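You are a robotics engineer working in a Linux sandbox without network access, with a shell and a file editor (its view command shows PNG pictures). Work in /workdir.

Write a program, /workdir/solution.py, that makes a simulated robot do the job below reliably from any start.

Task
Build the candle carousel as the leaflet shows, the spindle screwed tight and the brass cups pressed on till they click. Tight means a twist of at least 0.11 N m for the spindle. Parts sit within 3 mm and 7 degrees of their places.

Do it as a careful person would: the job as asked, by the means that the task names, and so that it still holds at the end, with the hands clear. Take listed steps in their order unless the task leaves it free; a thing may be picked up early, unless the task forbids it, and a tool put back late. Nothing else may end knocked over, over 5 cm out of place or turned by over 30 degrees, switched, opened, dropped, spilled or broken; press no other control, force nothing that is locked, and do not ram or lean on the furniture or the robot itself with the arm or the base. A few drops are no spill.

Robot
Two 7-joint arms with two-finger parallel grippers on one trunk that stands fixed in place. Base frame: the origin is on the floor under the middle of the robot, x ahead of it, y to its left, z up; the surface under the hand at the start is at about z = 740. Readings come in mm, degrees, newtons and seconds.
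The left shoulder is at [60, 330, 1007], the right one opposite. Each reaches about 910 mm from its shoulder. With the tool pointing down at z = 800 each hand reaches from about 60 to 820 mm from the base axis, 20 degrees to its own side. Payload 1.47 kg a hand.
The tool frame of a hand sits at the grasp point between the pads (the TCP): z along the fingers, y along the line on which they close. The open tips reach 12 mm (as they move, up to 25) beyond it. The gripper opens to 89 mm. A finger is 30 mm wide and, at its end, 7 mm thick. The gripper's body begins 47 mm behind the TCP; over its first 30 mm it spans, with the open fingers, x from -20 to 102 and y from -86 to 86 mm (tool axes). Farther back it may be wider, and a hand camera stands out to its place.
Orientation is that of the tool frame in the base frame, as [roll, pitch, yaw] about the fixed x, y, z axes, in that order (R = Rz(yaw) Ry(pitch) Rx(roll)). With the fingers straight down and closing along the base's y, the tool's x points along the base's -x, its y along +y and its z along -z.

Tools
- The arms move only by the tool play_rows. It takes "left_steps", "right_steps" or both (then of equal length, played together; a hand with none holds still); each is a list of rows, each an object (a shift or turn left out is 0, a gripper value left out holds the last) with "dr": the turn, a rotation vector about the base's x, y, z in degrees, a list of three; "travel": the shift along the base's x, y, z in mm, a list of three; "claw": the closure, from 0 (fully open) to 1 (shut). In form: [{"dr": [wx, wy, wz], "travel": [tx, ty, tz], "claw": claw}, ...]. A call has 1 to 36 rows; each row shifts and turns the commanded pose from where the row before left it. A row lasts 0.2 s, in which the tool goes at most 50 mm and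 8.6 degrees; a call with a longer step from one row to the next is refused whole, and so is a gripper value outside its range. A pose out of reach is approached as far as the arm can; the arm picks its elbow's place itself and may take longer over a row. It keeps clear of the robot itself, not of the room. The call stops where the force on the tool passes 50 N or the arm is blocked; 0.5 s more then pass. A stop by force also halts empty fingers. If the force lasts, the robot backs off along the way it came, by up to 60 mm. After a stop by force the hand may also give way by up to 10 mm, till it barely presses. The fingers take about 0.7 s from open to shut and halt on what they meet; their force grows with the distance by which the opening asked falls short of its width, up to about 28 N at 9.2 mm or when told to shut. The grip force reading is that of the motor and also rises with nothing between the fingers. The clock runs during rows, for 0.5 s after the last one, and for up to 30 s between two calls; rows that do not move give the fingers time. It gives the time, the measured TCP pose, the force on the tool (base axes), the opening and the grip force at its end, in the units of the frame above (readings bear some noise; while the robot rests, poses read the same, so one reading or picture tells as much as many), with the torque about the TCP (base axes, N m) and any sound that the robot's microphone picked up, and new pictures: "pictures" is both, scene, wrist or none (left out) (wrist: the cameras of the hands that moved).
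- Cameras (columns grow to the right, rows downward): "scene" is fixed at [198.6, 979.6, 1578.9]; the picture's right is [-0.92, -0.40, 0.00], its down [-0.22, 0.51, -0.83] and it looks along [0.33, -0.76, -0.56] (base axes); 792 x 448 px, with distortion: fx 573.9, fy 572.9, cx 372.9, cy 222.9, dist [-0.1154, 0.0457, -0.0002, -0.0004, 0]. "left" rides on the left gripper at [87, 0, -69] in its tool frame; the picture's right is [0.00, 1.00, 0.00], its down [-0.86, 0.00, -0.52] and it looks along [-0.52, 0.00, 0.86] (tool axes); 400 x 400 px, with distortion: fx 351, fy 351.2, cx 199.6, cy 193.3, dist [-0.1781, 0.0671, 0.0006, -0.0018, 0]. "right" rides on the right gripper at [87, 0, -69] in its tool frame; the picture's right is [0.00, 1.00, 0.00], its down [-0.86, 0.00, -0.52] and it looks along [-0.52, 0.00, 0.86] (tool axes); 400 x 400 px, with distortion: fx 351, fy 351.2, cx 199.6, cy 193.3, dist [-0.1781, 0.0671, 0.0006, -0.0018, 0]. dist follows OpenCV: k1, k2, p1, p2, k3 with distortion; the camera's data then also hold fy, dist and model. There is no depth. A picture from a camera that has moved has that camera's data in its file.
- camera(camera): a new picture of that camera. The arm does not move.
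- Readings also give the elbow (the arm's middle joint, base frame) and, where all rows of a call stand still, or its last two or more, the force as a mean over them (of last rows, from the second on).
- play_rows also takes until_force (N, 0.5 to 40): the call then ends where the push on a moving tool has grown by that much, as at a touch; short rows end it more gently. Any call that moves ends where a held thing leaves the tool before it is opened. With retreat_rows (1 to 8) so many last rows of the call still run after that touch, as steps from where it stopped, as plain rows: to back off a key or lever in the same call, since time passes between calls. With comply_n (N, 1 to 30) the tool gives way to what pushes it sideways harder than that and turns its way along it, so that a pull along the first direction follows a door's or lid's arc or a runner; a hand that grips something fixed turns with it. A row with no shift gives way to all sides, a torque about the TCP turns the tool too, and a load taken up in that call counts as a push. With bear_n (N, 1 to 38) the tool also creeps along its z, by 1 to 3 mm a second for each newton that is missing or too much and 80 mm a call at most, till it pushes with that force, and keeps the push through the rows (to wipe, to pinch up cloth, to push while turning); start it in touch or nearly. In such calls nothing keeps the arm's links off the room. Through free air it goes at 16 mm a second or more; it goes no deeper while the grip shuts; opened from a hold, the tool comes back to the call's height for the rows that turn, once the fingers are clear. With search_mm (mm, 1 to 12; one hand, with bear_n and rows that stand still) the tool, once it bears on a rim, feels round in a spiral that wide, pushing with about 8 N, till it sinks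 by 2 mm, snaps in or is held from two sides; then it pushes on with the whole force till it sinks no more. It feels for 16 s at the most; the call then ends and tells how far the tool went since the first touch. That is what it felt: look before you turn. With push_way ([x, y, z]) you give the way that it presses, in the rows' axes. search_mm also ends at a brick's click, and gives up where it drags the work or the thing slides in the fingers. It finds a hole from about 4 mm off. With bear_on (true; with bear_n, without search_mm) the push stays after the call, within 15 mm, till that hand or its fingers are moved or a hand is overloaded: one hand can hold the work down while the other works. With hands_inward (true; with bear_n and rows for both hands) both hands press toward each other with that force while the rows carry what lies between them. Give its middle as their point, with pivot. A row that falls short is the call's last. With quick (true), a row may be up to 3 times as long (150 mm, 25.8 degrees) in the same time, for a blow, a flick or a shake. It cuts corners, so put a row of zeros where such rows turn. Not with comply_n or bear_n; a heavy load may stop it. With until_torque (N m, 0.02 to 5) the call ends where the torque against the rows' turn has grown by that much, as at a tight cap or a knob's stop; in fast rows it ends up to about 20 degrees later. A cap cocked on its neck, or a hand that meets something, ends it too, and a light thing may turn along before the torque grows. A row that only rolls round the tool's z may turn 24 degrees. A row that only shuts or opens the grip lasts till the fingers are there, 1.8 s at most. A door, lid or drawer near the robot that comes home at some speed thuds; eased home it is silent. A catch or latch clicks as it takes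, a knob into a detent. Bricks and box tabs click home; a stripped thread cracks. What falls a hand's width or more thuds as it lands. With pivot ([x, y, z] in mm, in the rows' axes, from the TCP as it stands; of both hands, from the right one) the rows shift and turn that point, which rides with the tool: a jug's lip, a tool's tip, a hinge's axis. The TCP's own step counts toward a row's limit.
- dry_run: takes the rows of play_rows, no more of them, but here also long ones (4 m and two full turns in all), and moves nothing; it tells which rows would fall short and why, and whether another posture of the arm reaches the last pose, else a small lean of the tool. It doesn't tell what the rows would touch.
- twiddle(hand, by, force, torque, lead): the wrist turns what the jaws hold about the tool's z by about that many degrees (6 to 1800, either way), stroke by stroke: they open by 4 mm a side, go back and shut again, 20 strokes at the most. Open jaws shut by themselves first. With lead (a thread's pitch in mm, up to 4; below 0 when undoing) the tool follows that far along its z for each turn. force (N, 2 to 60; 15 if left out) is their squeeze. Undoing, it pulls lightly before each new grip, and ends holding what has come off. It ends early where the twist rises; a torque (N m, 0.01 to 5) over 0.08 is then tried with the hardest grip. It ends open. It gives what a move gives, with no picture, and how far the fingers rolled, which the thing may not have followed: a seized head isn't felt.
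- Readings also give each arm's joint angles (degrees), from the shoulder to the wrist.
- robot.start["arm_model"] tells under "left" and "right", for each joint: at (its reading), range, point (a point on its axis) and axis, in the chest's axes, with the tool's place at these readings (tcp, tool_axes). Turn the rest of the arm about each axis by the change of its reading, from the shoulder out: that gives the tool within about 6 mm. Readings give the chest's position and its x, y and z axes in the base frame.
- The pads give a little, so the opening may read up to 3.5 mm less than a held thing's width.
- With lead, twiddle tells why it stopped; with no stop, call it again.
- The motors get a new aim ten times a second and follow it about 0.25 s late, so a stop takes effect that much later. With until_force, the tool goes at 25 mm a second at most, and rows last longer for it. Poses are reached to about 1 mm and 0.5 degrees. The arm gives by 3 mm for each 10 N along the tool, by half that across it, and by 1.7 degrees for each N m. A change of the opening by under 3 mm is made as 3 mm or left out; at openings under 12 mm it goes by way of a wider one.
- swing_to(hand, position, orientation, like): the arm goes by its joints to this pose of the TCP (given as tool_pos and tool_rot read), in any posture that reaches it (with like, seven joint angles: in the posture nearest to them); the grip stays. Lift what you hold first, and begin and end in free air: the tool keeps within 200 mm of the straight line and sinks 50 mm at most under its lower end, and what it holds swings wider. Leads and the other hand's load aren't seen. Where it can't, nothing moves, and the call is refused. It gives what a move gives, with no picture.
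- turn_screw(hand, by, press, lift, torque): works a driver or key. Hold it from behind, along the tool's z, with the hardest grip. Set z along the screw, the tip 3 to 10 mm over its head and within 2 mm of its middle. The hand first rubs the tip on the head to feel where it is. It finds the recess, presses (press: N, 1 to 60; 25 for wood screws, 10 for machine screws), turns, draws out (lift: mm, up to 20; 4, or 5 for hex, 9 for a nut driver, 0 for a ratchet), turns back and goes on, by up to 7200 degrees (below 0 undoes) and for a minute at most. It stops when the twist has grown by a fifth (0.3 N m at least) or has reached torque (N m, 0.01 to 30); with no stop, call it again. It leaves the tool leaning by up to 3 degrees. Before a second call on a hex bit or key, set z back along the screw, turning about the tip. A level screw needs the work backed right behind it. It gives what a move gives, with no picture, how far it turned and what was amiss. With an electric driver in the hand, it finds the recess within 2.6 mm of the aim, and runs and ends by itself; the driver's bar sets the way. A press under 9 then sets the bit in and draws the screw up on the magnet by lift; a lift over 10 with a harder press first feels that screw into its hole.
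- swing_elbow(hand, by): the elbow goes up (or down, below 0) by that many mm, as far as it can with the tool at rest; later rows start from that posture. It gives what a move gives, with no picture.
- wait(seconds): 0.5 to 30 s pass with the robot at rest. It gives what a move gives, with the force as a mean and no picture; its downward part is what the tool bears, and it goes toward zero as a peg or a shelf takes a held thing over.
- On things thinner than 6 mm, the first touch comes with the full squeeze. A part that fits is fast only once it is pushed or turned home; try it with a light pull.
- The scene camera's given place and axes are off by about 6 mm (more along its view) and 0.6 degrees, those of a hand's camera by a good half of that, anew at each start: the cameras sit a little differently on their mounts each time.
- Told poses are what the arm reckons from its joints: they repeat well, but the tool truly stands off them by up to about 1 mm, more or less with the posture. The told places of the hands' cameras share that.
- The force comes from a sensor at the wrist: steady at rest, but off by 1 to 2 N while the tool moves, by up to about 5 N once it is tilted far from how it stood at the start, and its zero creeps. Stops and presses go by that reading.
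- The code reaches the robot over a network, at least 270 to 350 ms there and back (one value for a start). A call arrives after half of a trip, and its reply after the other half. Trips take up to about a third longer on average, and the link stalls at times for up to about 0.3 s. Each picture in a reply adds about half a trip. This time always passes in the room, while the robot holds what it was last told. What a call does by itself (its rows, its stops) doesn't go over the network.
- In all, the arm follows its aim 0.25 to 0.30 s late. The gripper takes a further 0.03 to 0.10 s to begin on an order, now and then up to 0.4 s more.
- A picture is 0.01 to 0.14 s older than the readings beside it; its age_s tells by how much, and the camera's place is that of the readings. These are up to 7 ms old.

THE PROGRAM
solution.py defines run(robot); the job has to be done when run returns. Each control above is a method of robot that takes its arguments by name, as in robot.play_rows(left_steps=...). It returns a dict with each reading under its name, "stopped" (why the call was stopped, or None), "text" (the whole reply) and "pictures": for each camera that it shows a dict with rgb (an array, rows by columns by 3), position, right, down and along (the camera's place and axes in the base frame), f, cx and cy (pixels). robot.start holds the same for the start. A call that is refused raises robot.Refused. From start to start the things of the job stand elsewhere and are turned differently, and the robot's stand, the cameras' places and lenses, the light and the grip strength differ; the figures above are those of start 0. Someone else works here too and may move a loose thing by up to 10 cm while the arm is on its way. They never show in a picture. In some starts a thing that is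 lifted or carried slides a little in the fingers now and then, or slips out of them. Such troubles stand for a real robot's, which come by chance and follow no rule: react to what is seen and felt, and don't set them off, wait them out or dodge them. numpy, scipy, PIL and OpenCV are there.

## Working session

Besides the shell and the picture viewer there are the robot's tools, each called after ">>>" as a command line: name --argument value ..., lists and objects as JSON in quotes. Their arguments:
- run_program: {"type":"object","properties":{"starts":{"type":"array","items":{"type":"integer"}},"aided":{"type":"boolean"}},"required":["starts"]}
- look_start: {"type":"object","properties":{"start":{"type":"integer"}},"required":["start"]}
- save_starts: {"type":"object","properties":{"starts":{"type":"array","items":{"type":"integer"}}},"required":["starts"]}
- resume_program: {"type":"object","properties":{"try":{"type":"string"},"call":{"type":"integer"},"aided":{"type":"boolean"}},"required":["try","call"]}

Start 0 reads:
t: 0.0
left_tool_pos: [406.5, 222.7, 1050.1]
left_tool_rot: [179.9, 0.2, -179.9]
left_contact_force: [0.0, 0.0, 0.0]
left_ft_torque: [0.0, 0.0, 0.0]
left_opening: 88.9
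left_grip_force: 0.0
left_joint angles: [77.9, -36.4, -45.5, 124.2, -25.4, 83.7, -138.3]
left_elbow: [67.0, 479.2, 1265.0]
right_tool_pos: [377.3, -102.9, 1078.9]
right_tool_rot: [-180.0, 0.0, 180.0]
right_contact_force: [0.0, 0.0, 0.0]
right_ft_torque: [0.0, 0.0, 0.0]
right_opening: 88.9
right_grip_force: 0.1
right_joint angles: [49.4, -17.5, -11.6, 116.0, -3.5, 81.2, -141.2]
right_elbow: [43.0, -366.9, 1302.1]
chest position: [-0.1, -0.1, 1007.0]
chest axes: [[1.0, 0.0, 0.0], [0.0, 1.0, 0.0], [0.0, 0.0, 1.0]]
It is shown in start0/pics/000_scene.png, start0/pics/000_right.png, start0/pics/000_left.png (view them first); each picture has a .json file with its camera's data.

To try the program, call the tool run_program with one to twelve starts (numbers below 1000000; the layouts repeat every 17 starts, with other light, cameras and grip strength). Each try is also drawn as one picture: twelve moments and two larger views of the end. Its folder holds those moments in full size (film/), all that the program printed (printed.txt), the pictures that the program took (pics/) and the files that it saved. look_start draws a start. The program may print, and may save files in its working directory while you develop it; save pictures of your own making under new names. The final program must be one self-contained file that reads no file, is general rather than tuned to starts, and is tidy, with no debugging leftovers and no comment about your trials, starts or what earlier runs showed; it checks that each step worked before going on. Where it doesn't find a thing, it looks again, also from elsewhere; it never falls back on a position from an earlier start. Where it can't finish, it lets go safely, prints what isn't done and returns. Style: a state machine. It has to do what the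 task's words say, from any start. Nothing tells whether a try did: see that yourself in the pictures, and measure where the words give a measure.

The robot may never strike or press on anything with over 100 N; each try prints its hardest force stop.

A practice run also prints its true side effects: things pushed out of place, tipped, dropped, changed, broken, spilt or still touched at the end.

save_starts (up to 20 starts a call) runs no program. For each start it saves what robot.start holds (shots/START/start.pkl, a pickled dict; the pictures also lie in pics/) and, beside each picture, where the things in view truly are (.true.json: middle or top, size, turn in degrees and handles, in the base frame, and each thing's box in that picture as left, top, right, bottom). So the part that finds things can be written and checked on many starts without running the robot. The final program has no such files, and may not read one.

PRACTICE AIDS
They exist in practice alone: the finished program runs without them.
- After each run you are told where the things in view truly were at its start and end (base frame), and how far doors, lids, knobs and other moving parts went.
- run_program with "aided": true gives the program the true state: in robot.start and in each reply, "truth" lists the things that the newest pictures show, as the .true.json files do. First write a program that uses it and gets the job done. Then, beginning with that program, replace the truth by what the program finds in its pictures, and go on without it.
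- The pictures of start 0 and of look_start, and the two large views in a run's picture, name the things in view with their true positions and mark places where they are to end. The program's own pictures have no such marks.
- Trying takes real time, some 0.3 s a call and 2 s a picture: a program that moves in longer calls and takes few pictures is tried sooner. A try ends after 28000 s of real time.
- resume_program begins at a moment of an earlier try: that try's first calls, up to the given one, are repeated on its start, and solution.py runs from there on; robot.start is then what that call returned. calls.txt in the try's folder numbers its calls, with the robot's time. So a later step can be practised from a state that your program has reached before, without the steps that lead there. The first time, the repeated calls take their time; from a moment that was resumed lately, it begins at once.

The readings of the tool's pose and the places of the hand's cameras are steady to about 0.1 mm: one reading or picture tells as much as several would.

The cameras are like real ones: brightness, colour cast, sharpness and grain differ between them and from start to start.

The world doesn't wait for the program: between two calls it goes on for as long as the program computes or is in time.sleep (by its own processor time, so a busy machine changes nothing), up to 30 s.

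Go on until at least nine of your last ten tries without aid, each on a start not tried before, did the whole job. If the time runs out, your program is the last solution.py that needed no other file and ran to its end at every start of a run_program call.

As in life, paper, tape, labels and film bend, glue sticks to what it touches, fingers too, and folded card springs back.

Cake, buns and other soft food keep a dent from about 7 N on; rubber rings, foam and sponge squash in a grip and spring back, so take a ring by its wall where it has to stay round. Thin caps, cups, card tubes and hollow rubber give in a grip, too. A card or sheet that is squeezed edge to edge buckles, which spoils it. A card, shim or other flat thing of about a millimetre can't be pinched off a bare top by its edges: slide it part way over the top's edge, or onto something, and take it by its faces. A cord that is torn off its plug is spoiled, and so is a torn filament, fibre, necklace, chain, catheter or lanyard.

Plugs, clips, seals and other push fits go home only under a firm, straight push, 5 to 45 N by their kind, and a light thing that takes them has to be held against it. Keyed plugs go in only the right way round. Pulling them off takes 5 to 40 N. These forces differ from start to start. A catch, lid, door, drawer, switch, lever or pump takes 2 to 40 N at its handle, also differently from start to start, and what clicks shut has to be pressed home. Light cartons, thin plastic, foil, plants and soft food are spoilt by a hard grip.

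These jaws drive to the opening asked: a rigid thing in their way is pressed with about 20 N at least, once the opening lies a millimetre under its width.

```bash
cd /workdir; ls -laR . | head -50; cat start0/pics/*.json; nproc; free -g; python3 -c "import cv2, scipy, numpy; print(cv2.__version__, scipy.__version__, numpy.__version__)"
```

```text
.:
total 16
drwxr-xr-x  4 agent agent 4096 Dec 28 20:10 .
drwxr-xr-x 22 root  root  4096 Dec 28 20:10 ..
drwxr-xr-x  2 agent agent 4096 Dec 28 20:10 pics
drwxr-xr-x  3 agent agent 4096 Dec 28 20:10 start0

./pics:
total 8
drwxr-xr-x 2 agent agent 4096 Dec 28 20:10 .
drwxr-xr-x 4 agent agent 4096 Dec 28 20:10 ..

./start0:
total 12
drwxr-xr-x 3 agent agent 4096 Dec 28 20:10 .
drwxr-xr-x 4 agent agent 4096 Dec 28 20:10 ..
drwxr-xr-x 2 agent agent 4096 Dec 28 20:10 pics

./start0/pics:
total 864
drwxr-xr-x 2 agent agent   4096 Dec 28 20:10 .
drwxr-xr-x 3 agent agent   4096 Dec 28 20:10 ..
-rw-r--r-- 1 agent agent    269 Jan  1  1970 000_left.json
-rw-r--r-- 1 agent agent 172057 Jan  1  1970 000_left.png
-rw-r--r-- 1 agent agent    274 Jan  1  1970 000_right.json
-rw-r--r-- 1 agent agent 189726 Jan  1  1970 000_right.png
-rw-r--r-- 1 agent agent    276 Jan  1  1970 000_scene.json
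-rw-r--r-- 1 agent agent 494939 Jan  1  1970 000_scene.png
{"position": [320.1, 222.1, 1119.0], "right": [-0.0012, 1.0, -0.0], "down": [0.8539, 0.001, 0.5204], "along": [0.5204, 0.0007, -0.8539], "f": 351.0, "cx": 199.6, "cy": 193.3, "fy": 351.2, "dist": [-0.1781, 0.0671, 0.0006, -0.0018, 0], "model": "radial", "age_s": 0.049}{"position": [290.2, -102.3, 1148.3], "right": [0.0011, 1.0, -0.0014], "down": [0.8555, -0.0003, 0.5178], "along": [0.5178, -0.0017, -0.8555], "f": 351.0, "cx": 199.6, "cy": 193.3, "fy": 351.2, "dist": [-0.1781, 0.0671, 0.0006, -0.0018, 0], "model": "radial", "age_s": 0.02}{"position": [198.6, 979.6, 1578.9], "right": [-0.9155, -0.4024, 0.0], "down": [-0.2241, 0.5099, -0.8305], "along": [0.3342, -0.7603, -0.557], "f": 573.9, "cx": 372.9, "cy": 222.9, "fy": 572.9, "dist": [-0.1154, 0.0457, -0.0002, -0.0004, 0], "model": "radial", "age_s": 0.049}2
               total        used        free      shared  buff/cache   available
Mem:               3           0           3           0           0           3
Swap:              0           0           0
4.12.0 1.16.1 2.3.5
```

View /workdir/start0/pics/000_scene.png

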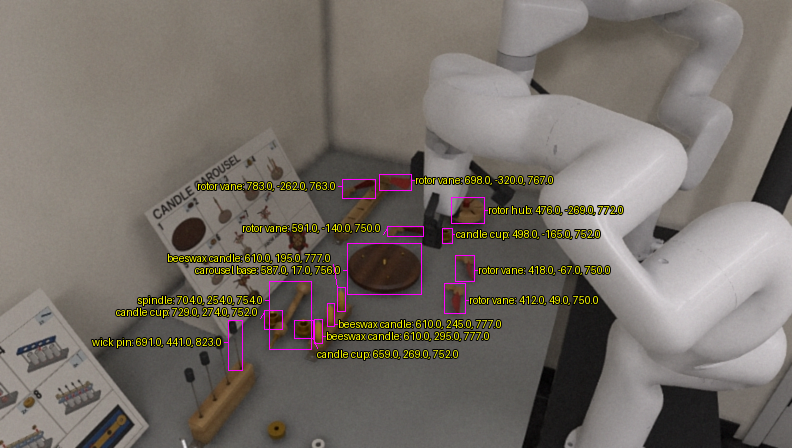

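View /workdir/start0/pics/000_right.png

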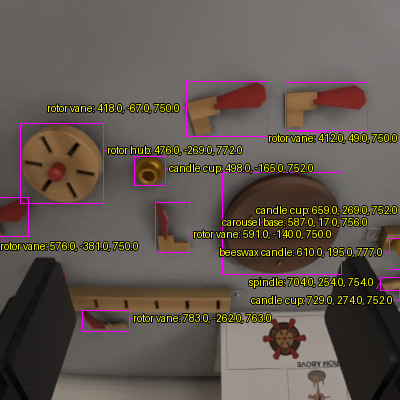

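View /workdir/start0/pics/000_left.png

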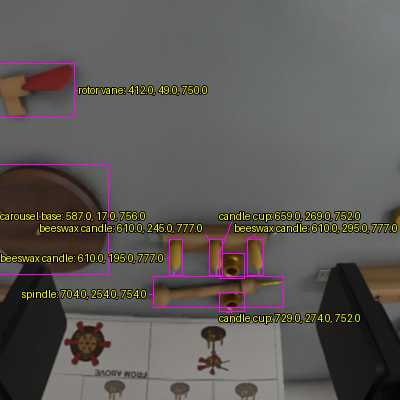

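>>> save_starts --starts '[0,1,2,3,4,5,6,7,8,9,10,11,12,13,14,15,16]'

```text
shots/0: start.pkl, pics/000_scene.true.json, pics/000_right.true.json, pics/000_left.true.json
shots/1: start.pkl, pics/000_scene.true.json, pics/000_right.true.json, pics/000_left.true.json
shots/2: start.pkl, pics/000_scene.true.json, pics/000_right.true.json, pics/000_left.true.json
shots/3: start.pkl, pics/000_scene.true.json, pics/000_right.true.json, pics/000_left.true.json
shots/4: start.pkl, pics/000_scene.true.json, pics/000_right.true.json, pics/000_left.true.json
shots/5: start.pkl, pics/000_scene.true.json, pics/000_right.true.json, pics/000_left.true.json
shots/6: start.pkl, pics/000_scene.true.json, pics/000_right.true.json, pics/000_left.true.json
shots/7: start.pkl, pics/000_scene.true.json, pics/000_right.true.json, pics/000_left.true.json
shots/8: start.pkl, pics/000_scene.true.json, pics/000_right.true.json, pics/000_left.true.json
shots/9: start.pkl, pics/000_scene.true.json, pics/000_right.true.json, pics/000_left.true.json
shots/10: start.pkl, pics/000_scene.true.json, pics/000_right.true.json, pics/000_left.true.json
shots/11: start.pkl, pics/000_scene.true.json, pics/000_right.true.json, pics/000_left.true.json
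shots/12: start.pkl, pics/000_scene.true.json, pics/000_right.true.json, pics/000_left.true.json
shots/13: start.pkl, pics/000_scene.true.json, pics/000_right.true.json, pics/000_left.true.json
shots/14: start.pkl, pics/000_scene.true.json, pics/000_right.true.json, pics/000_left.true.json
shots/15: start.pkl, pics/000_scene.true.json, pics/000_right.true.json, pics/000_left.true.json
shots/16: start.pkl, pics/000_scene.true.json, pics/000_right.true.json, pics/000_left.true.json
```

>>> look_start --start 1

```text
t: 0.0
left_tool_pos: [436.1, 154.3, 1066.1]
left_tool_rot: [-180.0, 0.0, 179.9]
left_contact_force: [0.0, 0.0, 0.0]
left_ft_torque: [0.0, 0.0, 0.0]
left_opening: 88.8
left_grip_force: 0.0
left_joint angles: [78.1, -18.8, -45.1, 113.5, -13.4, 80.2, -143.2]
left_elbow: [84.0, 395.7, 1296.1]
right_tool_pos: [476.0, -212.6, 986.1]
right_tool_rot: [-179.9, -0.1, -180.0]
right_contact_force: [0.0, 0.0, 0.0]
right_ft_torque: [0.0, 0.0, 0.0]
right_opening: 88.8
right_grip_force: 0.1
right_joint angles: [62.0, -10.8, -43.4, 122.1, -8.1, 66.1, -157.6]
right_elbow: [84.0, -362.2, 1301.9]
chest position: [0.1, -0.0, 1007.1]
chest axes: [[1.0, 0.0, 0.0], [0.0, 1.0, 0.0], [0.0, 0.0, 1.0]]
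pictures: runs/002_start1/pics/000_scene.png, runs/002_start1/pics/000_right.png, runs/002_start1/pics/000_left.png
```

```bash
cd /workdir; ls -R shots/0 runs; python3 - <<'E'
import json,pickle
for c in ['scene','right','left']:
    d=json.load(open(f'shots/0/pics/000_{c}.true.json'))
    print(c, type(d))
    if isinstance(d,dict):
        for k,v in d.items():
            if isinstance(v,list):
                for x in v: print(' ',k,x)
            else: print(k,v)
    else:
        for x in d: print(x)
s=pickle.load(open('shots/0/start.pkl','rb'))
for k,v in s.items():
    if k!='pictures': print(k,repr(v))
print({k:(list(v.keys())) for k,v in s['pictures'].items()})
E
```

```text
runs:
002_start1

runs/002_start1:
pics

runs/002_start1/pics:
000_left.json
000_left.png
000_right.json
000_right.png
000_scene.json
000_scene.png

shots/0:
pics
start.pkl

shots/0/pics:
000_left.json
000_left.png
000_left.true.json
000_right.json
000_right.png
000_right.true.json
000_scene.json
000_scene.png
000_scene.true.json
scene <class 'dict'>
time_s 0.0
  things {'name': 'carousel base', 'centre': [587.0, 17.0, 756.0], 'size': [170.0, 170.0, 33.0], 'yaw': -89.0, 'tilt': 0, 'foot_top_z': [740.0, 773.0], 'box': [347, 243, 421, 294]}
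  things {'name': 'beeswax candle', 'centre': [610.0, 295.0, 777.0], 'size': [14.0, 14.0, 65.0], 'yaw': -90.0, 'tilt': 0, 'foot_top_z': [745.0, 810.0], 'box': [314, 319, 322, 343]}
  things {'name': 'beeswax candle', 'centre': [610.0, 245.0, 777.0], 'size': [14.0, 14.0, 65.0], 'yaw': -90.0, 'tilt': 0, 'foot_top_z': [745.0, 810.0], 'box': [327, 303, 334, 326]}
  things {'name': 'beeswax candle', 'centre': [610.0, 195.0, 777.0], 'size': [14.0, 14.0, 65.0], 'yaw': -90.0, 'tilt': 0, 'foot_top_z': [745.0, 810.0], 'box': [337, 287, 345, 311]}
  things {'name': 'rotor hub', 'centre': [476.0, -269.0, 772.0], 'size': [96.0, 96.0, 64.0], 'yaw': -162.0, 'tilt': 0, 'foot_top_z': [740.0, 804.0], 'box': [451, 197, 484, 223]}
  things {'name': 'rotor vane', 'centre': [412.0, 49.0, 750.0], 'size': [93.0, 34.0, 46.0], 'yaw': 97.0, 'tilt': 90, 'foot_top_z': [725.0, 775.0], 'box': [444, 283, 465, 313]}
  things {'name': 'rotor vane', 'centre': [418.0, -67.0, 750.0], 'size': [93.0, 34.0, 46.0], 'yaw': 106.0, 'tilt': 90, 'foot_top_z': [725.0, 775.0], 'box': [455, 255, 474, 281]}
  things {'name': 'rotor vane', 'centre': [591.0, -140.0, 750.0], 'size': [93.0, 34.0, 46.0], 'yaw': -179.0, 'tilt': 90, 'foot_top_z': [725.0, 775.0], 'box': [387, 226, 423, 236]}
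  things {'name': 'rotor vane', 'centre': [576.0, -381.0, 750.0], 'size': [93.0, 34.0, 46.0], 'yaw': 108.0, 'tilt': 90, 'foot_top_z': [725.0, 775.0]}
  things {'name': 'rotor vane', 'centre': [783.0, -262.0, 763.0], 'size': [93.0, 34.0, 46.0], 'yaw': -164.0, 'tilt': 90, 'foot_top_z': [727.0, 799.0], 'box': [342, 179, 375, 198]}
  things {'name': 'rotor vane', 'centre': [698.0, -320.0, 767.0], 'size': [93.0, 34.0, 46.0], 'yaw': -180.0, 'tilt': 3, 'foot_top_z': [742.0, 791.0], 'box': [379, 174, 411, 190]}
  things {'name': 'candle cup', 'centre': [498.0, -165.0, 752.0], 'size': [38.0, 38.0, 24.0], 'yaw': -30.0, 'tilt': 0, 'foot_top_z': [740.0, 764.0], 'box': [442, 228, 452, 243]}
  things {'name': 'candle cup', 'centre': [659.0, 269.0, 752.0], 'size': [38.0, 38.0, 24.0], 'yaw': -128.0, 'tilt': 0, 'foot_top_z': [740.0, 764.0], 'box': [294, 320, 313, 338]}
  things {'name': 'candle cup', 'centre': [729.0, 274.0, 752.0], 'size': [38.0, 38.0, 24.0], 'yaw': 19.0, 'tilt': 0, 'foot_top_z': [740.0, 764.0], 'box': [264, 310, 282, 329]}
  things {'name': 'spindle', 'centre': [704.0, 254.0, 754.0], 'size': [32.0, 32.0, 190.0], 'yaw': 98.0, 'tilt': 91, 'foot_top_z': [736.0, 772.0], 'box': [269, 281, 311, 349]}
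  things {'name': 'wick pin', 'centre': [691.0, 441.0, 823.0], 'size': [14.0, 14.0, 155.0], 'yaw': -90.0, 'tilt': 1, 'foot_top_z': [746.0, 901.0], 'box': [228, 320, 242, 370]}
right <class 'dict'>
time_s 0.0
  things {'name': 'carousel base', 'centre': [587.0, 17.0, 756.0], 'size': [170.0, 170.0, 33.0], 'yaw': -89.0, 'tilt': 0, 'foot_top_z': [740.0, 773.0], 'box': [222, 172, 341, 274]}
  things {'name': 'beeswax candle', 'centre': [610.0, 295.0, 777.0], 'size': [14.0, 14.0, 65.0], 'yaw': -90.0, 'tilt': 0, 'foot_top_z': [745.0, 810.0]}
  things {'name': 'beeswax candle', 'centre': [610.0, 245.0, 777.0], 'size': [14.0, 14.0, 65.0], 'yaw': -90.0, 'tilt': 0, 'foot_top_z': [745.0, 810.0]}
  things {'name': 'beeswax candle', 'centre': [610.0, 195.0, 777.0], 'size': [14.0, 14.0, 65.0], 'yaw': -90.0, 'tilt': 0, 'foot_top_z': [745.0, 810.0], 'box': [389, 238, 414, 269]}
  things {'name': 'rotor hub', 'centre': [476.0, -269.0, 772.0], 'size': [96.0, 96.0, 64.0], 'yaw': -162.0, 'tilt': 0, 'foot_top_z': [740.0, 804.0], 'box': [20, 123, 103, 203]}
  things {'name': 'rotor vane', 'centre': [412.0, 49.0, 750.0], 'size': [93.0, 34.0, 46.0], 'yaw': 97.0, 'tilt': 90, 'foot_top_z': [725.0, 775.0], 'box': [285, 82, 367, 130]}
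  things {'name': 'rotor vane', 'centre': [418.0, -67.0, 750.0], 'size': [93.0, 34.0, 46.0], 'yaw': 106.0, 'tilt': 90, 'foot_top_z': [725.0, 775.0], 'box': [186, 81, 267, 136]}
  things {'name': 'rotor vane', 'centre': [591.0, -140.0, 750.0], 'size': [93.0, 34.0, 46.0], 'yaw': -179.0, 'tilt': 90, 'foot_top_z': [725.0, 775.0], 'box': [155, 202, 189, 252]}
  things {'name': 'rotor vane', 'centre': [576.0, -381.0, 750.0], 'size': [93.0, 34.0, 46.0], 'yaw': 108.0, 'tilt': 90, 'foot_top_z': [725.0, 775.0], 'box': [-19, 197, 28, 236]}
  things {'name': 'rotor vane', 'centre': [783.0, -262.0, 763.0], 'size': [93.0, 34.0, 46.0], 'yaw': -164.0, 'tilt': 90, 'foot_top_z': [727.0, 799.0], 'box': [82, 310, 129, 331]}
  things {'name': 'rotor vane', 'centre': [698.0, -320.0, 767.0], 'size': [93.0, 34.0, 46.0], 'yaw': -180.0, 'tilt': 3, 'foot_top_z': [742.0, 791.0]}
  things {'name': 'candle cup', 'centre': [498.0, -165.0, 752.0], 'size': [38.0, 38.0, 24.0], 'yaw': -30.0, 'tilt': 0, 'foot_top_z': [740.0, 764.0], 'box': [134, 156, 165, 185]}
  things {'name': 'candle cup', 'centre': [659.0, 269.0, 752.0], 'size': [38.0, 38.0, 24.0], 'yaw': -128.0, 'tilt': 0, 'foot_top_z': [740.0, 764.0], 'box': [410, 251, 415, 267]}
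  things {'name': 'candle cup', 'centre': [729.0, 274.0, 752.0], 'size': [38.0, 38.0, 24.0], 'yaw': 19.0, 'tilt': 0, 'foot_top_z': [740.0, 764.0], 'box': [399, 285, 414, 301]}
  things {'name': 'spindle', 'centre': [704.0, 254.0, 754.0], 'size': [32.0, 32.0, 190.0], 'yaw': 98.0, 'tilt': 91, 'foot_top_z': [736.0, 772.0], 'box': [380, 277, 414, 290]}
  things {'name': 'wick pin', 'centre': [691.0, 441.0, 823.0], 'size': [14.0, 14.0, 155.0], 'yaw': -90.0, 'tilt': 1, 'foot_top_z': [746.0, 901.0]}
left <class 'dict'>
time_s 0.0
  things {'name': 'carousel base', 'centre': [587.0, 17.0, 756.0], 'size': [170.0, 170.0, 33.0], 'yaw': -89.0, 'tilt': 0, 'foot_top_z': [740.0, 773.0], 'box': [-18, 164, 108, 274]}
  things {'name': 'beeswax candle', 'centre': [610.0, 295.0, 777.0], 'size': [14.0, 14.0, 65.0], 'yaw': -90.0, 'tilt': 0, 'foot_top_z': [745.0, 810.0], 'box': [247, 239, 263, 275]}
  things {'name': 'beeswax candle', 'centre': [610.0, 245.0, 777.0], 'size': [14.0, 14.0, 65.0], 'yaw': -90.0, 'tilt': 0, 'foot_top_z': [745.0, 810.0], 'box': [209, 239, 222, 275]}
  things {'name': 'beeswax candle', 'centre': [610.0, 195.0, 777.0], 'size': [14.0, 14.0, 65.0], 'yaw': -90.0, 'tilt': 0, 'foot_top_z': [745.0, 810.0], 'box': [169, 239, 182, 275]}
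  things {'name': 'rotor hub', 'centre': [476.0, -269.0, 772.0], 'size': [96.0, 96.0, 64.0], 'yaw': -162.0, 'tilt': 0, 'foot_top_z': [740.0, 804.0]}
  things {'name': 'rotor vane', 'centre': [412.0, 49.0, 750.0], 'size': [93.0, 34.0, 46.0], 'yaw': 97.0, 'tilt': 90, 'foot_top_z': [725.0, 775.0], 'box': [-4, 63, 74, 117]}
  things {'name': 'rotor vane', 'centre': [418.0, -67.0, 750.0], 'size': [93.0, 34.0, 46.0], 'yaw': 106.0, 'tilt': 90, 'foot_top_z': [725.0, 775.0]}
  things {'name': 'rotor vane', 'centre': [591.0, -140.0, 750.0], 'size': [93.0, 34.0, 46.0], 'yaw': -179.0, 'tilt': 90, 'foot_top_z': [725.0, 775.0]}
  things {'name': 'rotor vane', 'centre': [576.0, -381.0, 750.0], 'size': [93.0, 34.0, 46.0], 'yaw': 108.0, 'tilt': 90, 'foot_top_z': [725.0, 775.0]}
  things {'name': 'rotor vane', 'centre': [783.0, -262.0, 763.0], 'size': [93.0, 34.0, 46.0], 'yaw': -164.0, 'tilt': 90, 'foot_top_z': [727.0, 799.0]}
  things {'name': 'rotor vane', 'centre': [698.0, -320.0, 767.0], 'size': [93.0, 34.0, 46.0], 'yaw': -180.0, 'tilt': 3, 'foot_top_z': [742.0, 791.0]}
  things {'name': 'candle cup', 'centre': [498.0, -165.0, 752.0], 'size': [38.0, 38.0, 24.0], 'yaw': -30.0, 'tilt': 0, 'foot_top_z': [740.0, 764.0]}
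  things {'name': 'candle cup', 'centre': [659.0, 269.0, 752.0], 'size': [38.0, 38.0, 24.0], 'yaw': -128.0, 'tilt': 0, 'foot_top_z': [740.0, 764.0], 'box': [219, 253, 244, 278]}
  things {'name': 'candle cup', 'centre': [729.0, 274.0, 752.0], 'size': [38.0, 38.0, 24.0], 'yaw': 19.0, 'tilt': 0, 'foot_top_z': [740.0, 764.0], 'box': [219, 292, 244, 311]}
  things {'name': 'spindle', 'centre': [704.0, 254.0, 754.0], 'size': [32.0, 32.0, 190.0], 'yaw': 98.0, 'tilt': 91, 'foot_top_z': [736.0, 772.0], 'box': [153, 276, 283, 307]}
  things {'name': 'wick pin', 'centre': [691.0, 441.0, 823.0], 'size': [14.0, 14.0, 155.0], 'yaw': -90.0, 'tilt': 1, 'foot_top_z': [746.0, 901.0]}
stopped None
text 't: 0.0\nleft_tool_pos: [406.5, 222.7, 1050.1]\nleft_tool_rot: [179.9, 0.2, -179.9]\nleft_contact_force: [0.0, 0.0, 0.0]\nleft_ft_torque: [0.0, 0.0, 0.0]\nleft_opening: 88.9\nleft_grip_force: 0.0\nleft_joint angles: [77.9, -36.4, -45.5, 124.2, -25.4, 83.7, -138.3]\nleft_elbow: [67.0, 479.2, 1265.0]\nright_tool_pos: [377.3, -102.9, 1078.9]\nright_tool_rot: [-180.0, 0.0, 180.0]\nright_contact_force: [0.0, 0.0, 0.0]\nright_ft_torque: [0.0, 0.0, 0.0]\nright_opening: 88.9\nright_grip_force: 0.1\nright_joint angles: [49.4, -17.5, -11.6, 116.0, -3.5, 81.2, -141.2]\nright_elbow: [43.0, -366.9, 1302.1]\nchest position: [-0.1, -0.1, 1007.0]\nchest axes: [[1.0, 0.0, 0.0], [0.0, 1.0, 0.0], [0.0, 0.0, 1.0]]'
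t 0.0
left_tool_pos [406.5, 222.7, 1050.1]
left_tool_rot [179.9, 0.2, -179.9]
left_contact_force [0.0, 0.0, 0.0]
left_ft_torque [0.0, 0.0, 0.0]
left_opening 88.9
left_grip_force 0.0
left_joint angles [77.9, -36.4, -45.5, 124.2, -25.4, 83.7, -138.3]
left_elbow [67.0, 479.2, 1265.0]
right_tool_pos [377.3, -102.9, 1078.9]
right_tool_rot [-180.0, 0.0, 180.0]
right_contact_force [0.0, 0.0, 0.0]
right_ft_torque [0.0, 0.0, 0.0]
right_opening 88.9
right_grip_force 0.1
right_joint angles [49.4, -17.5, -11.6, 116.0, -3.5, 81.2, -141.2]
right_elbow [43.0, -366.9, 1302.1]
chest position [-0.1, -0.1, 1007.0]
chest axes [[1.0, 0.0, 0.0], [0.0, 1.0, 0.0], [0.0, 0.0, 1.0]]
arm_model {'left': {'at': [77.95, -36.39, -45.53, 124.25, -25.4, 83.67, -138.31], 'range': [[-175.0, 175.0], [-116.0, 118.0], [-175.0, 175.0], [-3.0, 181.0], [-175.0, 175.0], [-95.0, 178.0], [-175.0, 175.0]], 'point': [[60.0, 330.0, 0.0], [60.0, 330.0, 0.0], [23.7, 500.0, 235.9], [66.5, 478.9, 257.7], [349.0, 272.7, 289.9], [349.0, 272.7, 289.9], [406.1, 222.5, 192.9]], 'axis': [[0.0, 0.0, -1.0], [0.978, 0.2088, 0.0], [0.1239, -0.5803, -0.805], [0.5652, 0.708, -0.4234], [-0.7439, 0.6593, 0.1095], [0.6635, 0.7482, 0.0033], [-0.0028, -0.0019, 1.0]], 'slides': [False, False, False, False, False, False, False], 'tcp': [406.5, 222.8, 43.1], 'tool_axes': [[-1.0, -0.0021, -0.0028], [-0.0021, 1.0, 0.0019], [0.0028, 0.0019, -1.0]]}, 'right': {'at': [49.4, -17.53, -11.64, 116.03, -3.5, 81.19, -141.17], 'range': [[-175.0, 175.0], [-116.0, 118.0], [-175.0, 175.0], [-3.0, 181.0], [-175.0, 175.0], [-95.0, 178.0], [-175.0, 175.0]], 'point': [[60.0, -330.0, 0.0], [60.0, -330.0, 0.0], [2.6, -397.0, 279.4], [42.5, -366.7, 294.9], [318.4, -150.8, 318.8], [318.4, -150.8, 318.8], [377.6, -103.1, 221.8]], 'axis': [[0.0, 0.0, 1.0], [-0.7593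, 0.6508, 0.0], [-0.1961, -0.2288, 0.9535], [-0.6185, 0.7834, 0.0608], [0.7698, 0.6196, -0.1534], [-0.627, 0.7791, 0.0005], [-0.0005, 0.0003, -1.0]], 'slides': [False, False, False, False, False, False, False], 'tcp': [377.5, -103.0, 72.0], 'tool_axes': [[-1.0, 0.0, 0.0005], [0.0, 1.0, 0.0003], [-0.0005, 0.0003, -1.0]]}}
{'scene': ['position', 'right', 'down', 'along', 'f', 'cx', 'cy', 'fy', 'dist', 'model', 'age_s', 'rgb'], 'right': ['position', 'right', 'down', 'along', 'f', 'cx', 'cy', 'fy', 'dist', 'model', 'age_s', 'rgb'], 'left': ['position', 'right', 'down', 'along', 'f', 'cx', 'cy', 'fy', 'dist', 'model', 'age_s', 'rgb']}
```

```bash
cd /workdir; mkdir -p view; python3 - <<'E'
import pickle,cv2,numpy as np
s=pickle.load(open('shots/0/start.pkl','rb'))
im=s['pictures']['scene']['rgb'][:,:,::-1]
cv2.imwrite('view/a.png',cv2.resize(im[100:448,0:520],None,fx=3,fy=3,interpolation=cv2.INTER_CUBIC))
a=[cv2.resize(s['pictures'][c]['rgb'][::-1,::-1,::-1],None,fx=2,fy=2,interpolation=cv2.INTER_CUBIC) for c in ['left','right']]
cv2.imwrite('view/b.png',np.hstack(a))
E
```

```text
(no output)
```

View /workdir/view/a.png

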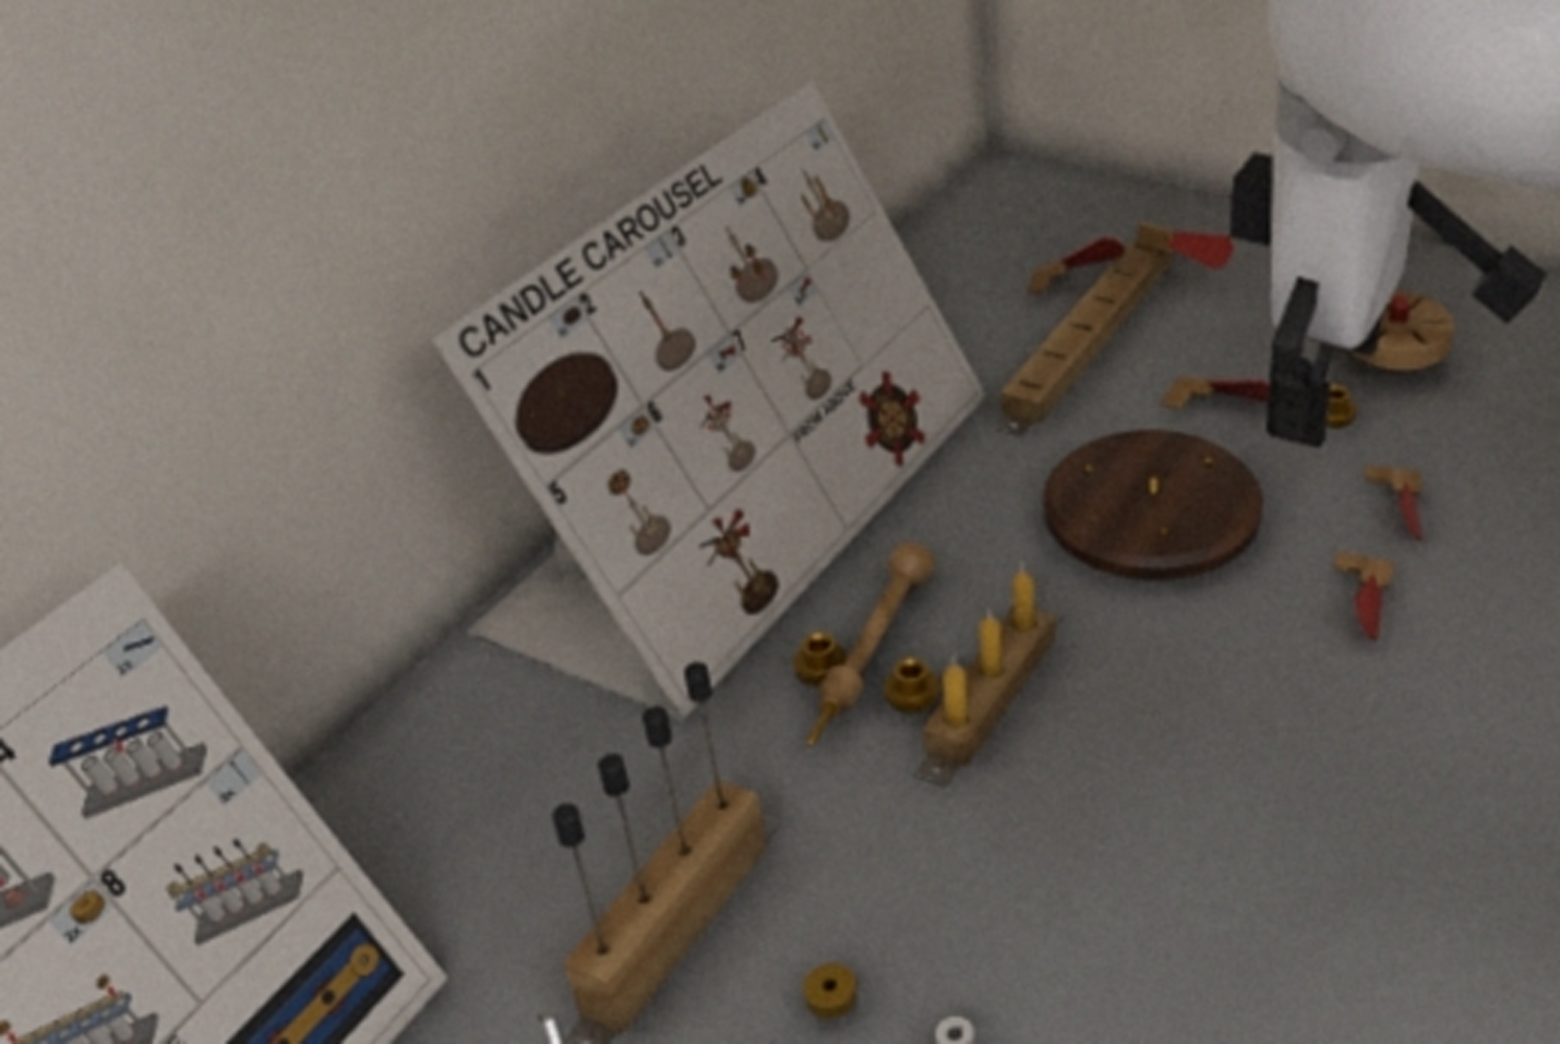

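View /workdir/view/b.png

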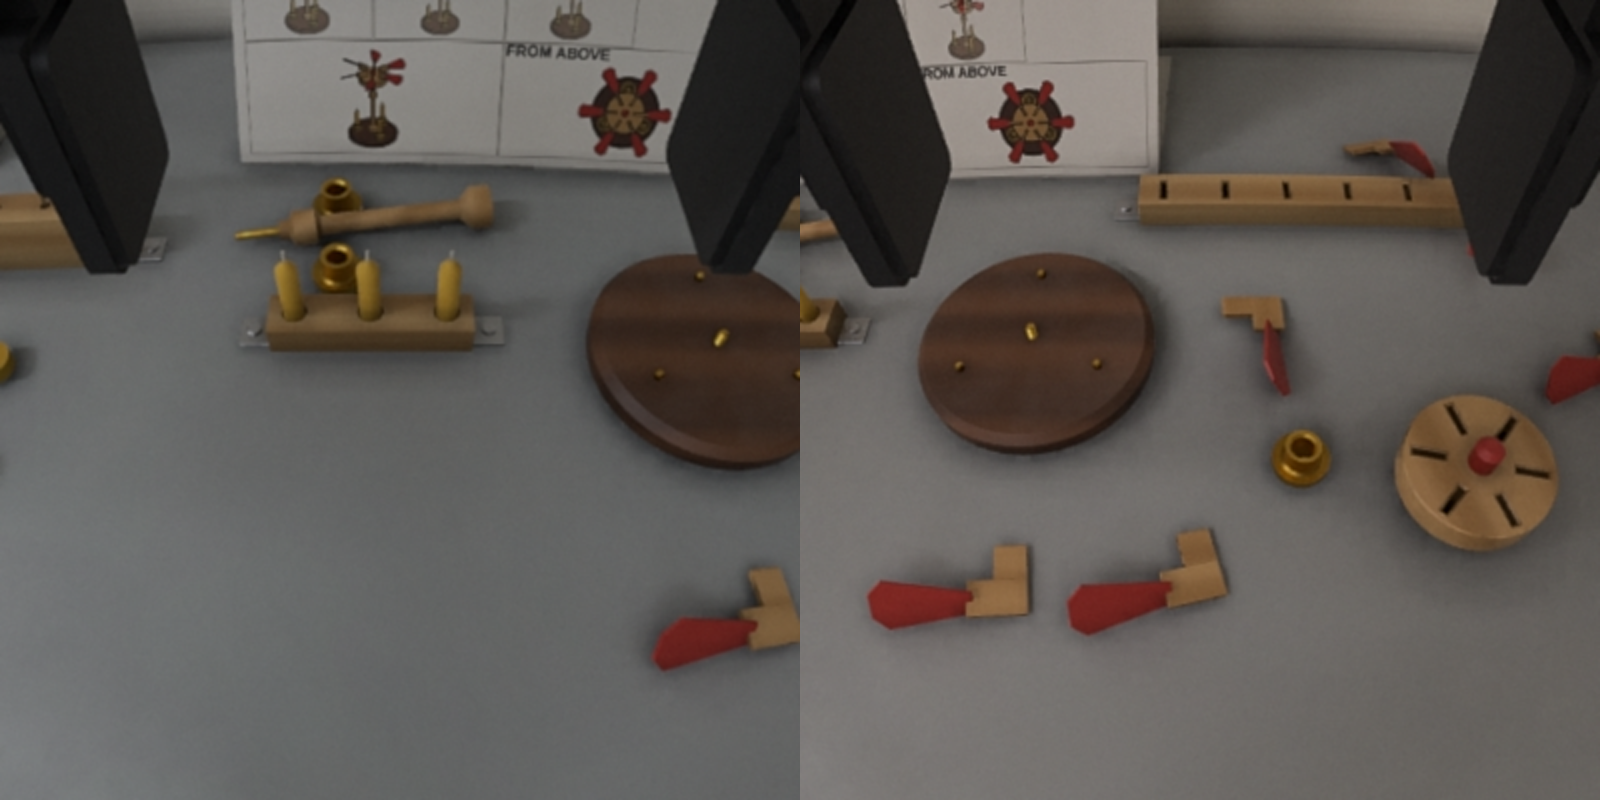

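```bash
cd /workdir; python3 - <<'E'
import json,pickle
for s in range(17):
    d=json.load(open(f'shots/{s}/pics/000_scene.true.json'))
    st=pickle.load(open(f'shots/{s}/start.pkl','rb'))
    print('==',s, st['pictures']['scene']['position'], st['left_tool_pos'], st['right_tool_pos'])
    out=[]
    for x in d['things']:
        n={'carousel base':'B','beeswax candle':'c','rotor hub':'H','rotor vane':'V','candle cup':'U','spindle':'S'}.get(x['name'],x['name'])
        c=x['centre']
        out.append(f"{n}({c[0]:.0f},{c[1]:.0f},{c[2]:.0f}|{x['yaw']:.0f},{x['tilt']})")
    print(' '.join(out))
E
```

```text
== 0 [ 198.6  979.6 1578.9] [406.5, 222.7, 1050.1] [377.3, -102.9, 1078.9]
B(587,17,756|-89,0) c(610,295,777|-90,0) c(610,245,777|-90,0) c(610,195,777|-90,0) H(476,-269,772|-162,0) V(412,49,750|97,90) V(418,-67,750|106,90) V(591,-140,750|-179,90) V(576,-381,750|108,90) V(783,-262,763|-164,90) V(698,-320,767|-180,3) U(498,-165,752|-30,0) U(659,269,752|-128,0) U(729,274,752|19,0) S(704,254,754|98,91) wick pin(691,441,823|-90,1)
== 1 [ 153.5 1250.1 1696.5] [436.1, 154.3, 1066.1] [476.0, -212.6, 986.1]
B(597,7,756|-89,0) c(610,295,777|-90,0) c(610,245,777|-90,0) c(610,195,777|-90,0) H(391,59,772|180,0) V(410,-44,750|109,90) V(887,-256,750|-89,90) V(695,-367,750|142,90) V(524,-387,750|-111,90) V(679,-194,749|-121,59) V(475,-169,750|-151,90) U(727,33,752|139,0) U(488,154,752|100,0) U(554,226,752|-140,0) S(722,177,754|-50,91) wick pin(691,441,823|-90,1)
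== 2 [ 247.6  543.6 1904.5] [435.7, 155.1, 1028.6] [414.9, -204.8, 1050.7]
B(623,-38,756|-91,0) c(660,195,777|-90,0) c(660,145,777|-90,0) c(660,95,777|-90,0) H(607,-302,772|164,0) V(748,-170,767|-180,3) V(508,-138,750|61,90) V(731,-293,750|84,90) V(885,-340,750|3,90) V(597,-443,750|178,90) V(738,-426,750|59,90) U(727,130,752|141,0) U(485,199,752|13,0) U(485,81,752|34,0) S(769,-92,754|-106,91) wick pin(741,341,823|-90,1)
== 3 [ 163.4  671.5 1747.2] [315.5, 638.1, 1026.2] [453.1, -98.0, 1028.0]
B(596,54,756|-84,0) c(610,295,777|-90,0) c(610,245,777|-90,0) c(610,195,777|-90,0) H(507,-150,772|42,0) V(767,-52,750|-92,90) V(696,247,750|63,90) V(632,-139,750|-147,90) V(680,-271,750|52,90) V(591,-302,750|-45,90) V(858,-365,750|16,90) U(731,361,752|55,0) U(503,221,752|-152,0) U(575,409,752|-101,0) S(359,178,754|21,91) spacer(500,575,750|-90,0)
== 4 [  -2.4  852.5 2246.7] [439.5, 143.7, 1034.8] [425.4, -182.1, 1049.2]
B(474,55,756|-179,0) c(610,295,777|-90,0) c(610,245,777|-90,0) c(610,195,777|-90,0) H(398,-203,772|-104,0) V(497,-108,750|-145,90) V(702,-42,750|18,90) V(548,-209,750|-5,90) V(586,-356,750|112,90) V(679,-288,750|54,90) V(816,-217,750|-106,90) U(539,415,752|-125,0) U(647,92,752|108,0) U(787,353,752|-54,0) S(711,226,754|58,91) wick pin(691,441,823|-90,1)
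== 5 [ 180.9  777.6 1464.4] [447.4, 118.2, 1002.8] [481.0, -271.7, 998.8]
B(399,-34,756|15,0) c(610,295,777|-90,0) c(610,245,777|-90,0) c(610,195,777|-90,0) H(439,-241,772|65,0) V(725,-37,750|-17,90) V(810,-304,750|-63,90) V(568,-4,750|-161,90) V(698,-220,767|-180,3) V(698,-270,767|-180,3) V(608,-374,750|-99,90) U(657,184,752|9,0) U(313,275,752|132,0) U(733,135,752|133,0) S(610,379,754|124,91) wick pin(691,441,823|-90,1)
== 6 [ 240.6  930.4 1545.6] [430.9, 168.7, 1046.2] [424.4, -184.6, 1066.2]
B(502,-72,756|75,0) c(610,195,777|-90,0) c(610,145,777|-90,0) c(610,95,777|-90,0) H(557,-278,772|-169,0) V(698,-170,767|-180,3) V(686,-99,750|141,90) V(710,-292,759|-46,47) V(443,-286,750|102,90) V(921,-285,750|58,90) V(740,-515,750|-90,90) U(693,199,752|30,0) U(624,287,752|173,0) U(694,56,752|-33,0) S(484,201,754|45,91) wick pin(691,341,823|-90,1)
== 7 [ 223.7  608.2 1761.4] [449.2, 668.6, 1030.7] [427.6, -176.5, 1014.3]
B(657,-4,756|-90,0) c(660,245,777|-90,0) c(660,195,777|-90,0) c(660,145,777|-90,0) H(459,-190,772|-6,0) V(810,-74,750|-91,90) V(748,-170,767|-180,3) V(830,-343,750|-99,90) V(690,-453,750|133,90) V(730,-346,750|72,90) V(648,-249,750|51,90) U(494,70,752|72,0) U(403,259,752|-82,0) U(761,123,752|57,0) S(699,213,754|-94,91) pouring plate(555,750,758|-90,0)
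== 8 [ 343.6  601.1 1517.9] [375.4, 113.7, 1080.1] [561.8, -233.6, 995.9]
B(576,-54,756|-92,0) c(610,195,777|-90,0) c(610,145,777|-90,0) c(610,95,777|-90,0) H(355,-282,772|139,0) V(698,-170,767|-180,3) V(408,-108,750|-156,90) V(542,-425,750|-44,90) V(807,-403,750|-67,90) V(698,-370,767|-180,3) V(633,-478,750|-103,90) U(736,-39,752|178,0) U(532,269,752|-124,0) U(337,89,752|75,0) S(717,183,754|-49,91) carousel leaflet(888,-16,873|-90,0)
== 9 [ 375.2  717.2 1407.1] [447.8, 117.6, 1003.0] [456.0, -320.9, 1034.9]
B(617,-44,756|-78,0) c(610,245,777|-90,0) c(610,195,777|-90,0) c(610,145,777|-90,0) H(410,-197,772|-7,0) V(701,198,750|17,90) V(782,-228,765|149,90) V(620,-199,750|135,90) V(604,-331,750|-34,90) V(851,-325,750|-96,90) V(573,-428,750|126,90) U(531,-190,752|-85,0) U(448,-18,752|168,0) U(479,181,752|-159,0) S(546,344,754|-162,91) wick pin(691,391,823|-90,1)
== 10 [ -50.9  909.2 2157.6] [383.5, 81.4, 1057.6] [462.6, -333.3, 995.2]
B(574,-137,756|169,0) c(660,195,777|-90,0) c(660,145,777|-90,0) c(660,95,777|-90,0) H(457,-336,772|-172,0) V(748,-170,767|-180,3) V(748,-220,767|-180,3) V(656,-543,750|-38,90) V(712,-295,750|9,90) V(594,-402,750|-126,90) V(718,-447,750|-93,90) U(756,-74,752|-74,0) U(569,14,752|176,0) U(762,9,752|123,0) S(522,279,754|113,91)
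== 11 [ 382.9  696.  1414.8] [450.9, 103.9, 1013.3] [443.6, -276.3, 981.8]
B(574,-35,756|0,0) c(610,245,777|-90,0) c(610,195,777|-90,0) c(610,145,777|-90,0) H(526,-361,772|135,0) V(454,-205,750|-153,90) V(698,-170,767|-180,3) V(715,-230,758|-23,41) V(694,-400,750|58,90) V(698,-320,767|-180,3) V(592,-226,750|16,90) U(721,126,752|-105,0) U(382,36,752|71,0) U(687,305,752|136,0) S(544,251,754|-86,91) wick pin(691,391,823|-90,1)
== 12 [ 441.   674.6 1335.4] [438.5, 148.7, 1036.5] [409.4, -215.7, 1059.9]
B(527,6,756|-171,0) c(660,245,777|-90,0) c(660,195,777|-90,0) c(660,145,777|-90,0) H(529,-182,772|17,0) V(671,-82,750|-120,90) V(748,-170,767|-180,3) V(748,-220,767|-180,3) V(787,-324,760|15,33) V(652,-269,750|144,90) V(592,-396,750|-105,90) U(750,99,752|154,0) U(564,266,752|-131,0) U(680,48,752|-94,0) S(759,-34,754|156,91) wick pin(741,391,823|-90,1)
== 13 [ 428.3  675.7 1389.2] [369.2, 131.2, 1088.4] [408.4, -217.6, 1042.2]
B(601,-28,756|-86,0) c(610,245,777|-90,0) c(610,195,777|-90,0) c(610,145,777|-90,0) H(435,-236,772|79,0) V(593,-195,750|64,90) V(677,-290,750|-96,90) V(735,13,750|-136,90) V(848,-307,750|-44,90) V(676,-421,750|44,90) V(452,-351,750|49,90) U(470,89,752|-174,0) U(668,114,752|-116,0) U(511,171,752|175,0) S(682,254,754|-111,91)
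== 14 [-135.8 1149.7 1838.5] [447.0, 120.5, 1013.1] [396.2, -239.5, 1083.6]
B(648,-83,756|14,0) c(610,195,777|-90,0) c(610,145,777|-90,0) c(610,95,777|-90,0) H(417,-190,772|-116,0) V(611,-248,750|54,90) V(484,-327,750|-144,90) V(799,-368,750|-104,90) V(737,-526,750|-62,90) V(697,-290,750|75,90) V(698,-420,767|-180,3) U(674,160,752|161,0) U(530,278,752|11,0) U(486,53,752|-176,0) S(682,70,754|33,91) wick pin(691,341,823|-90,1)
== 15 [ 169.9  687.2 1476.1] [417.1, 200.7, 1022.3] [376.8, -106.1, 1076.4]
B(604,60,756|-94,0) c(610,295,777|-90,0) c(610,245,777|-90,0) c(610,195,777|-90,0) H(421,-77,772|84,0) V(690,-140,749|-100,61) V(564,-166,750|64,90) V(847,-223,750|-25,90) V(463,-189,750|155,90) V(684,-270,750|55,90) U(554,391,752|-55,0) U(540,290,752|129,0) U(449,328,752|110,0) S(697,324,754|-119,91) wick pin(691,441,823|-90,1) spacer(500,505,750|-90,0)
== 16 [ 224.5  664.3 1394.5] [389.3, 250.1, 1054.5] [429.3, -172.7, 1045.1]
B(655,37,756|-87,0) c(660,295,777|-90,0) c(660,245,777|-90,0) c(660,195,777|-90,0) H(566,-208,772|-173,0) V(748,-70,767|-180,3) V(775,217,750|-46,90) V(737,-183,764|1,90) V(843,-305,750|-111,90) V(748,-270,767|-180,3) V(748,-320,767|-180,3) U(798,33,752|-87,0) U(522,120,752|74,0) U(399,135,752|-59,0) S(615,256,754|75,91) spacer(550,505,750|-90,0)
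```

```bash
cd /workdir; python3 - <<'E'
import pickle,cv2,numpy as np
ims=[]
for i in range(1,17):
    s=pickle.load(open(f'shots/{i}/start.pkl','rb'))
    im=s['pictures']['scene']['rgb'][:,:,::-1].copy()
    im=cv2.resize(im,(792,448))
    cv2.putText(im,str(i),(10,30),0,1,(0,255,0),2)
    ims.append(im)
for k in range(2):
    cv2.imwrite(f'view/s{k}.png',np.vstack([np.hstack(ims[k*8+2*j:k*8+2*j+2]) for j in range(4)]))
E
```

```text
(no output)
```

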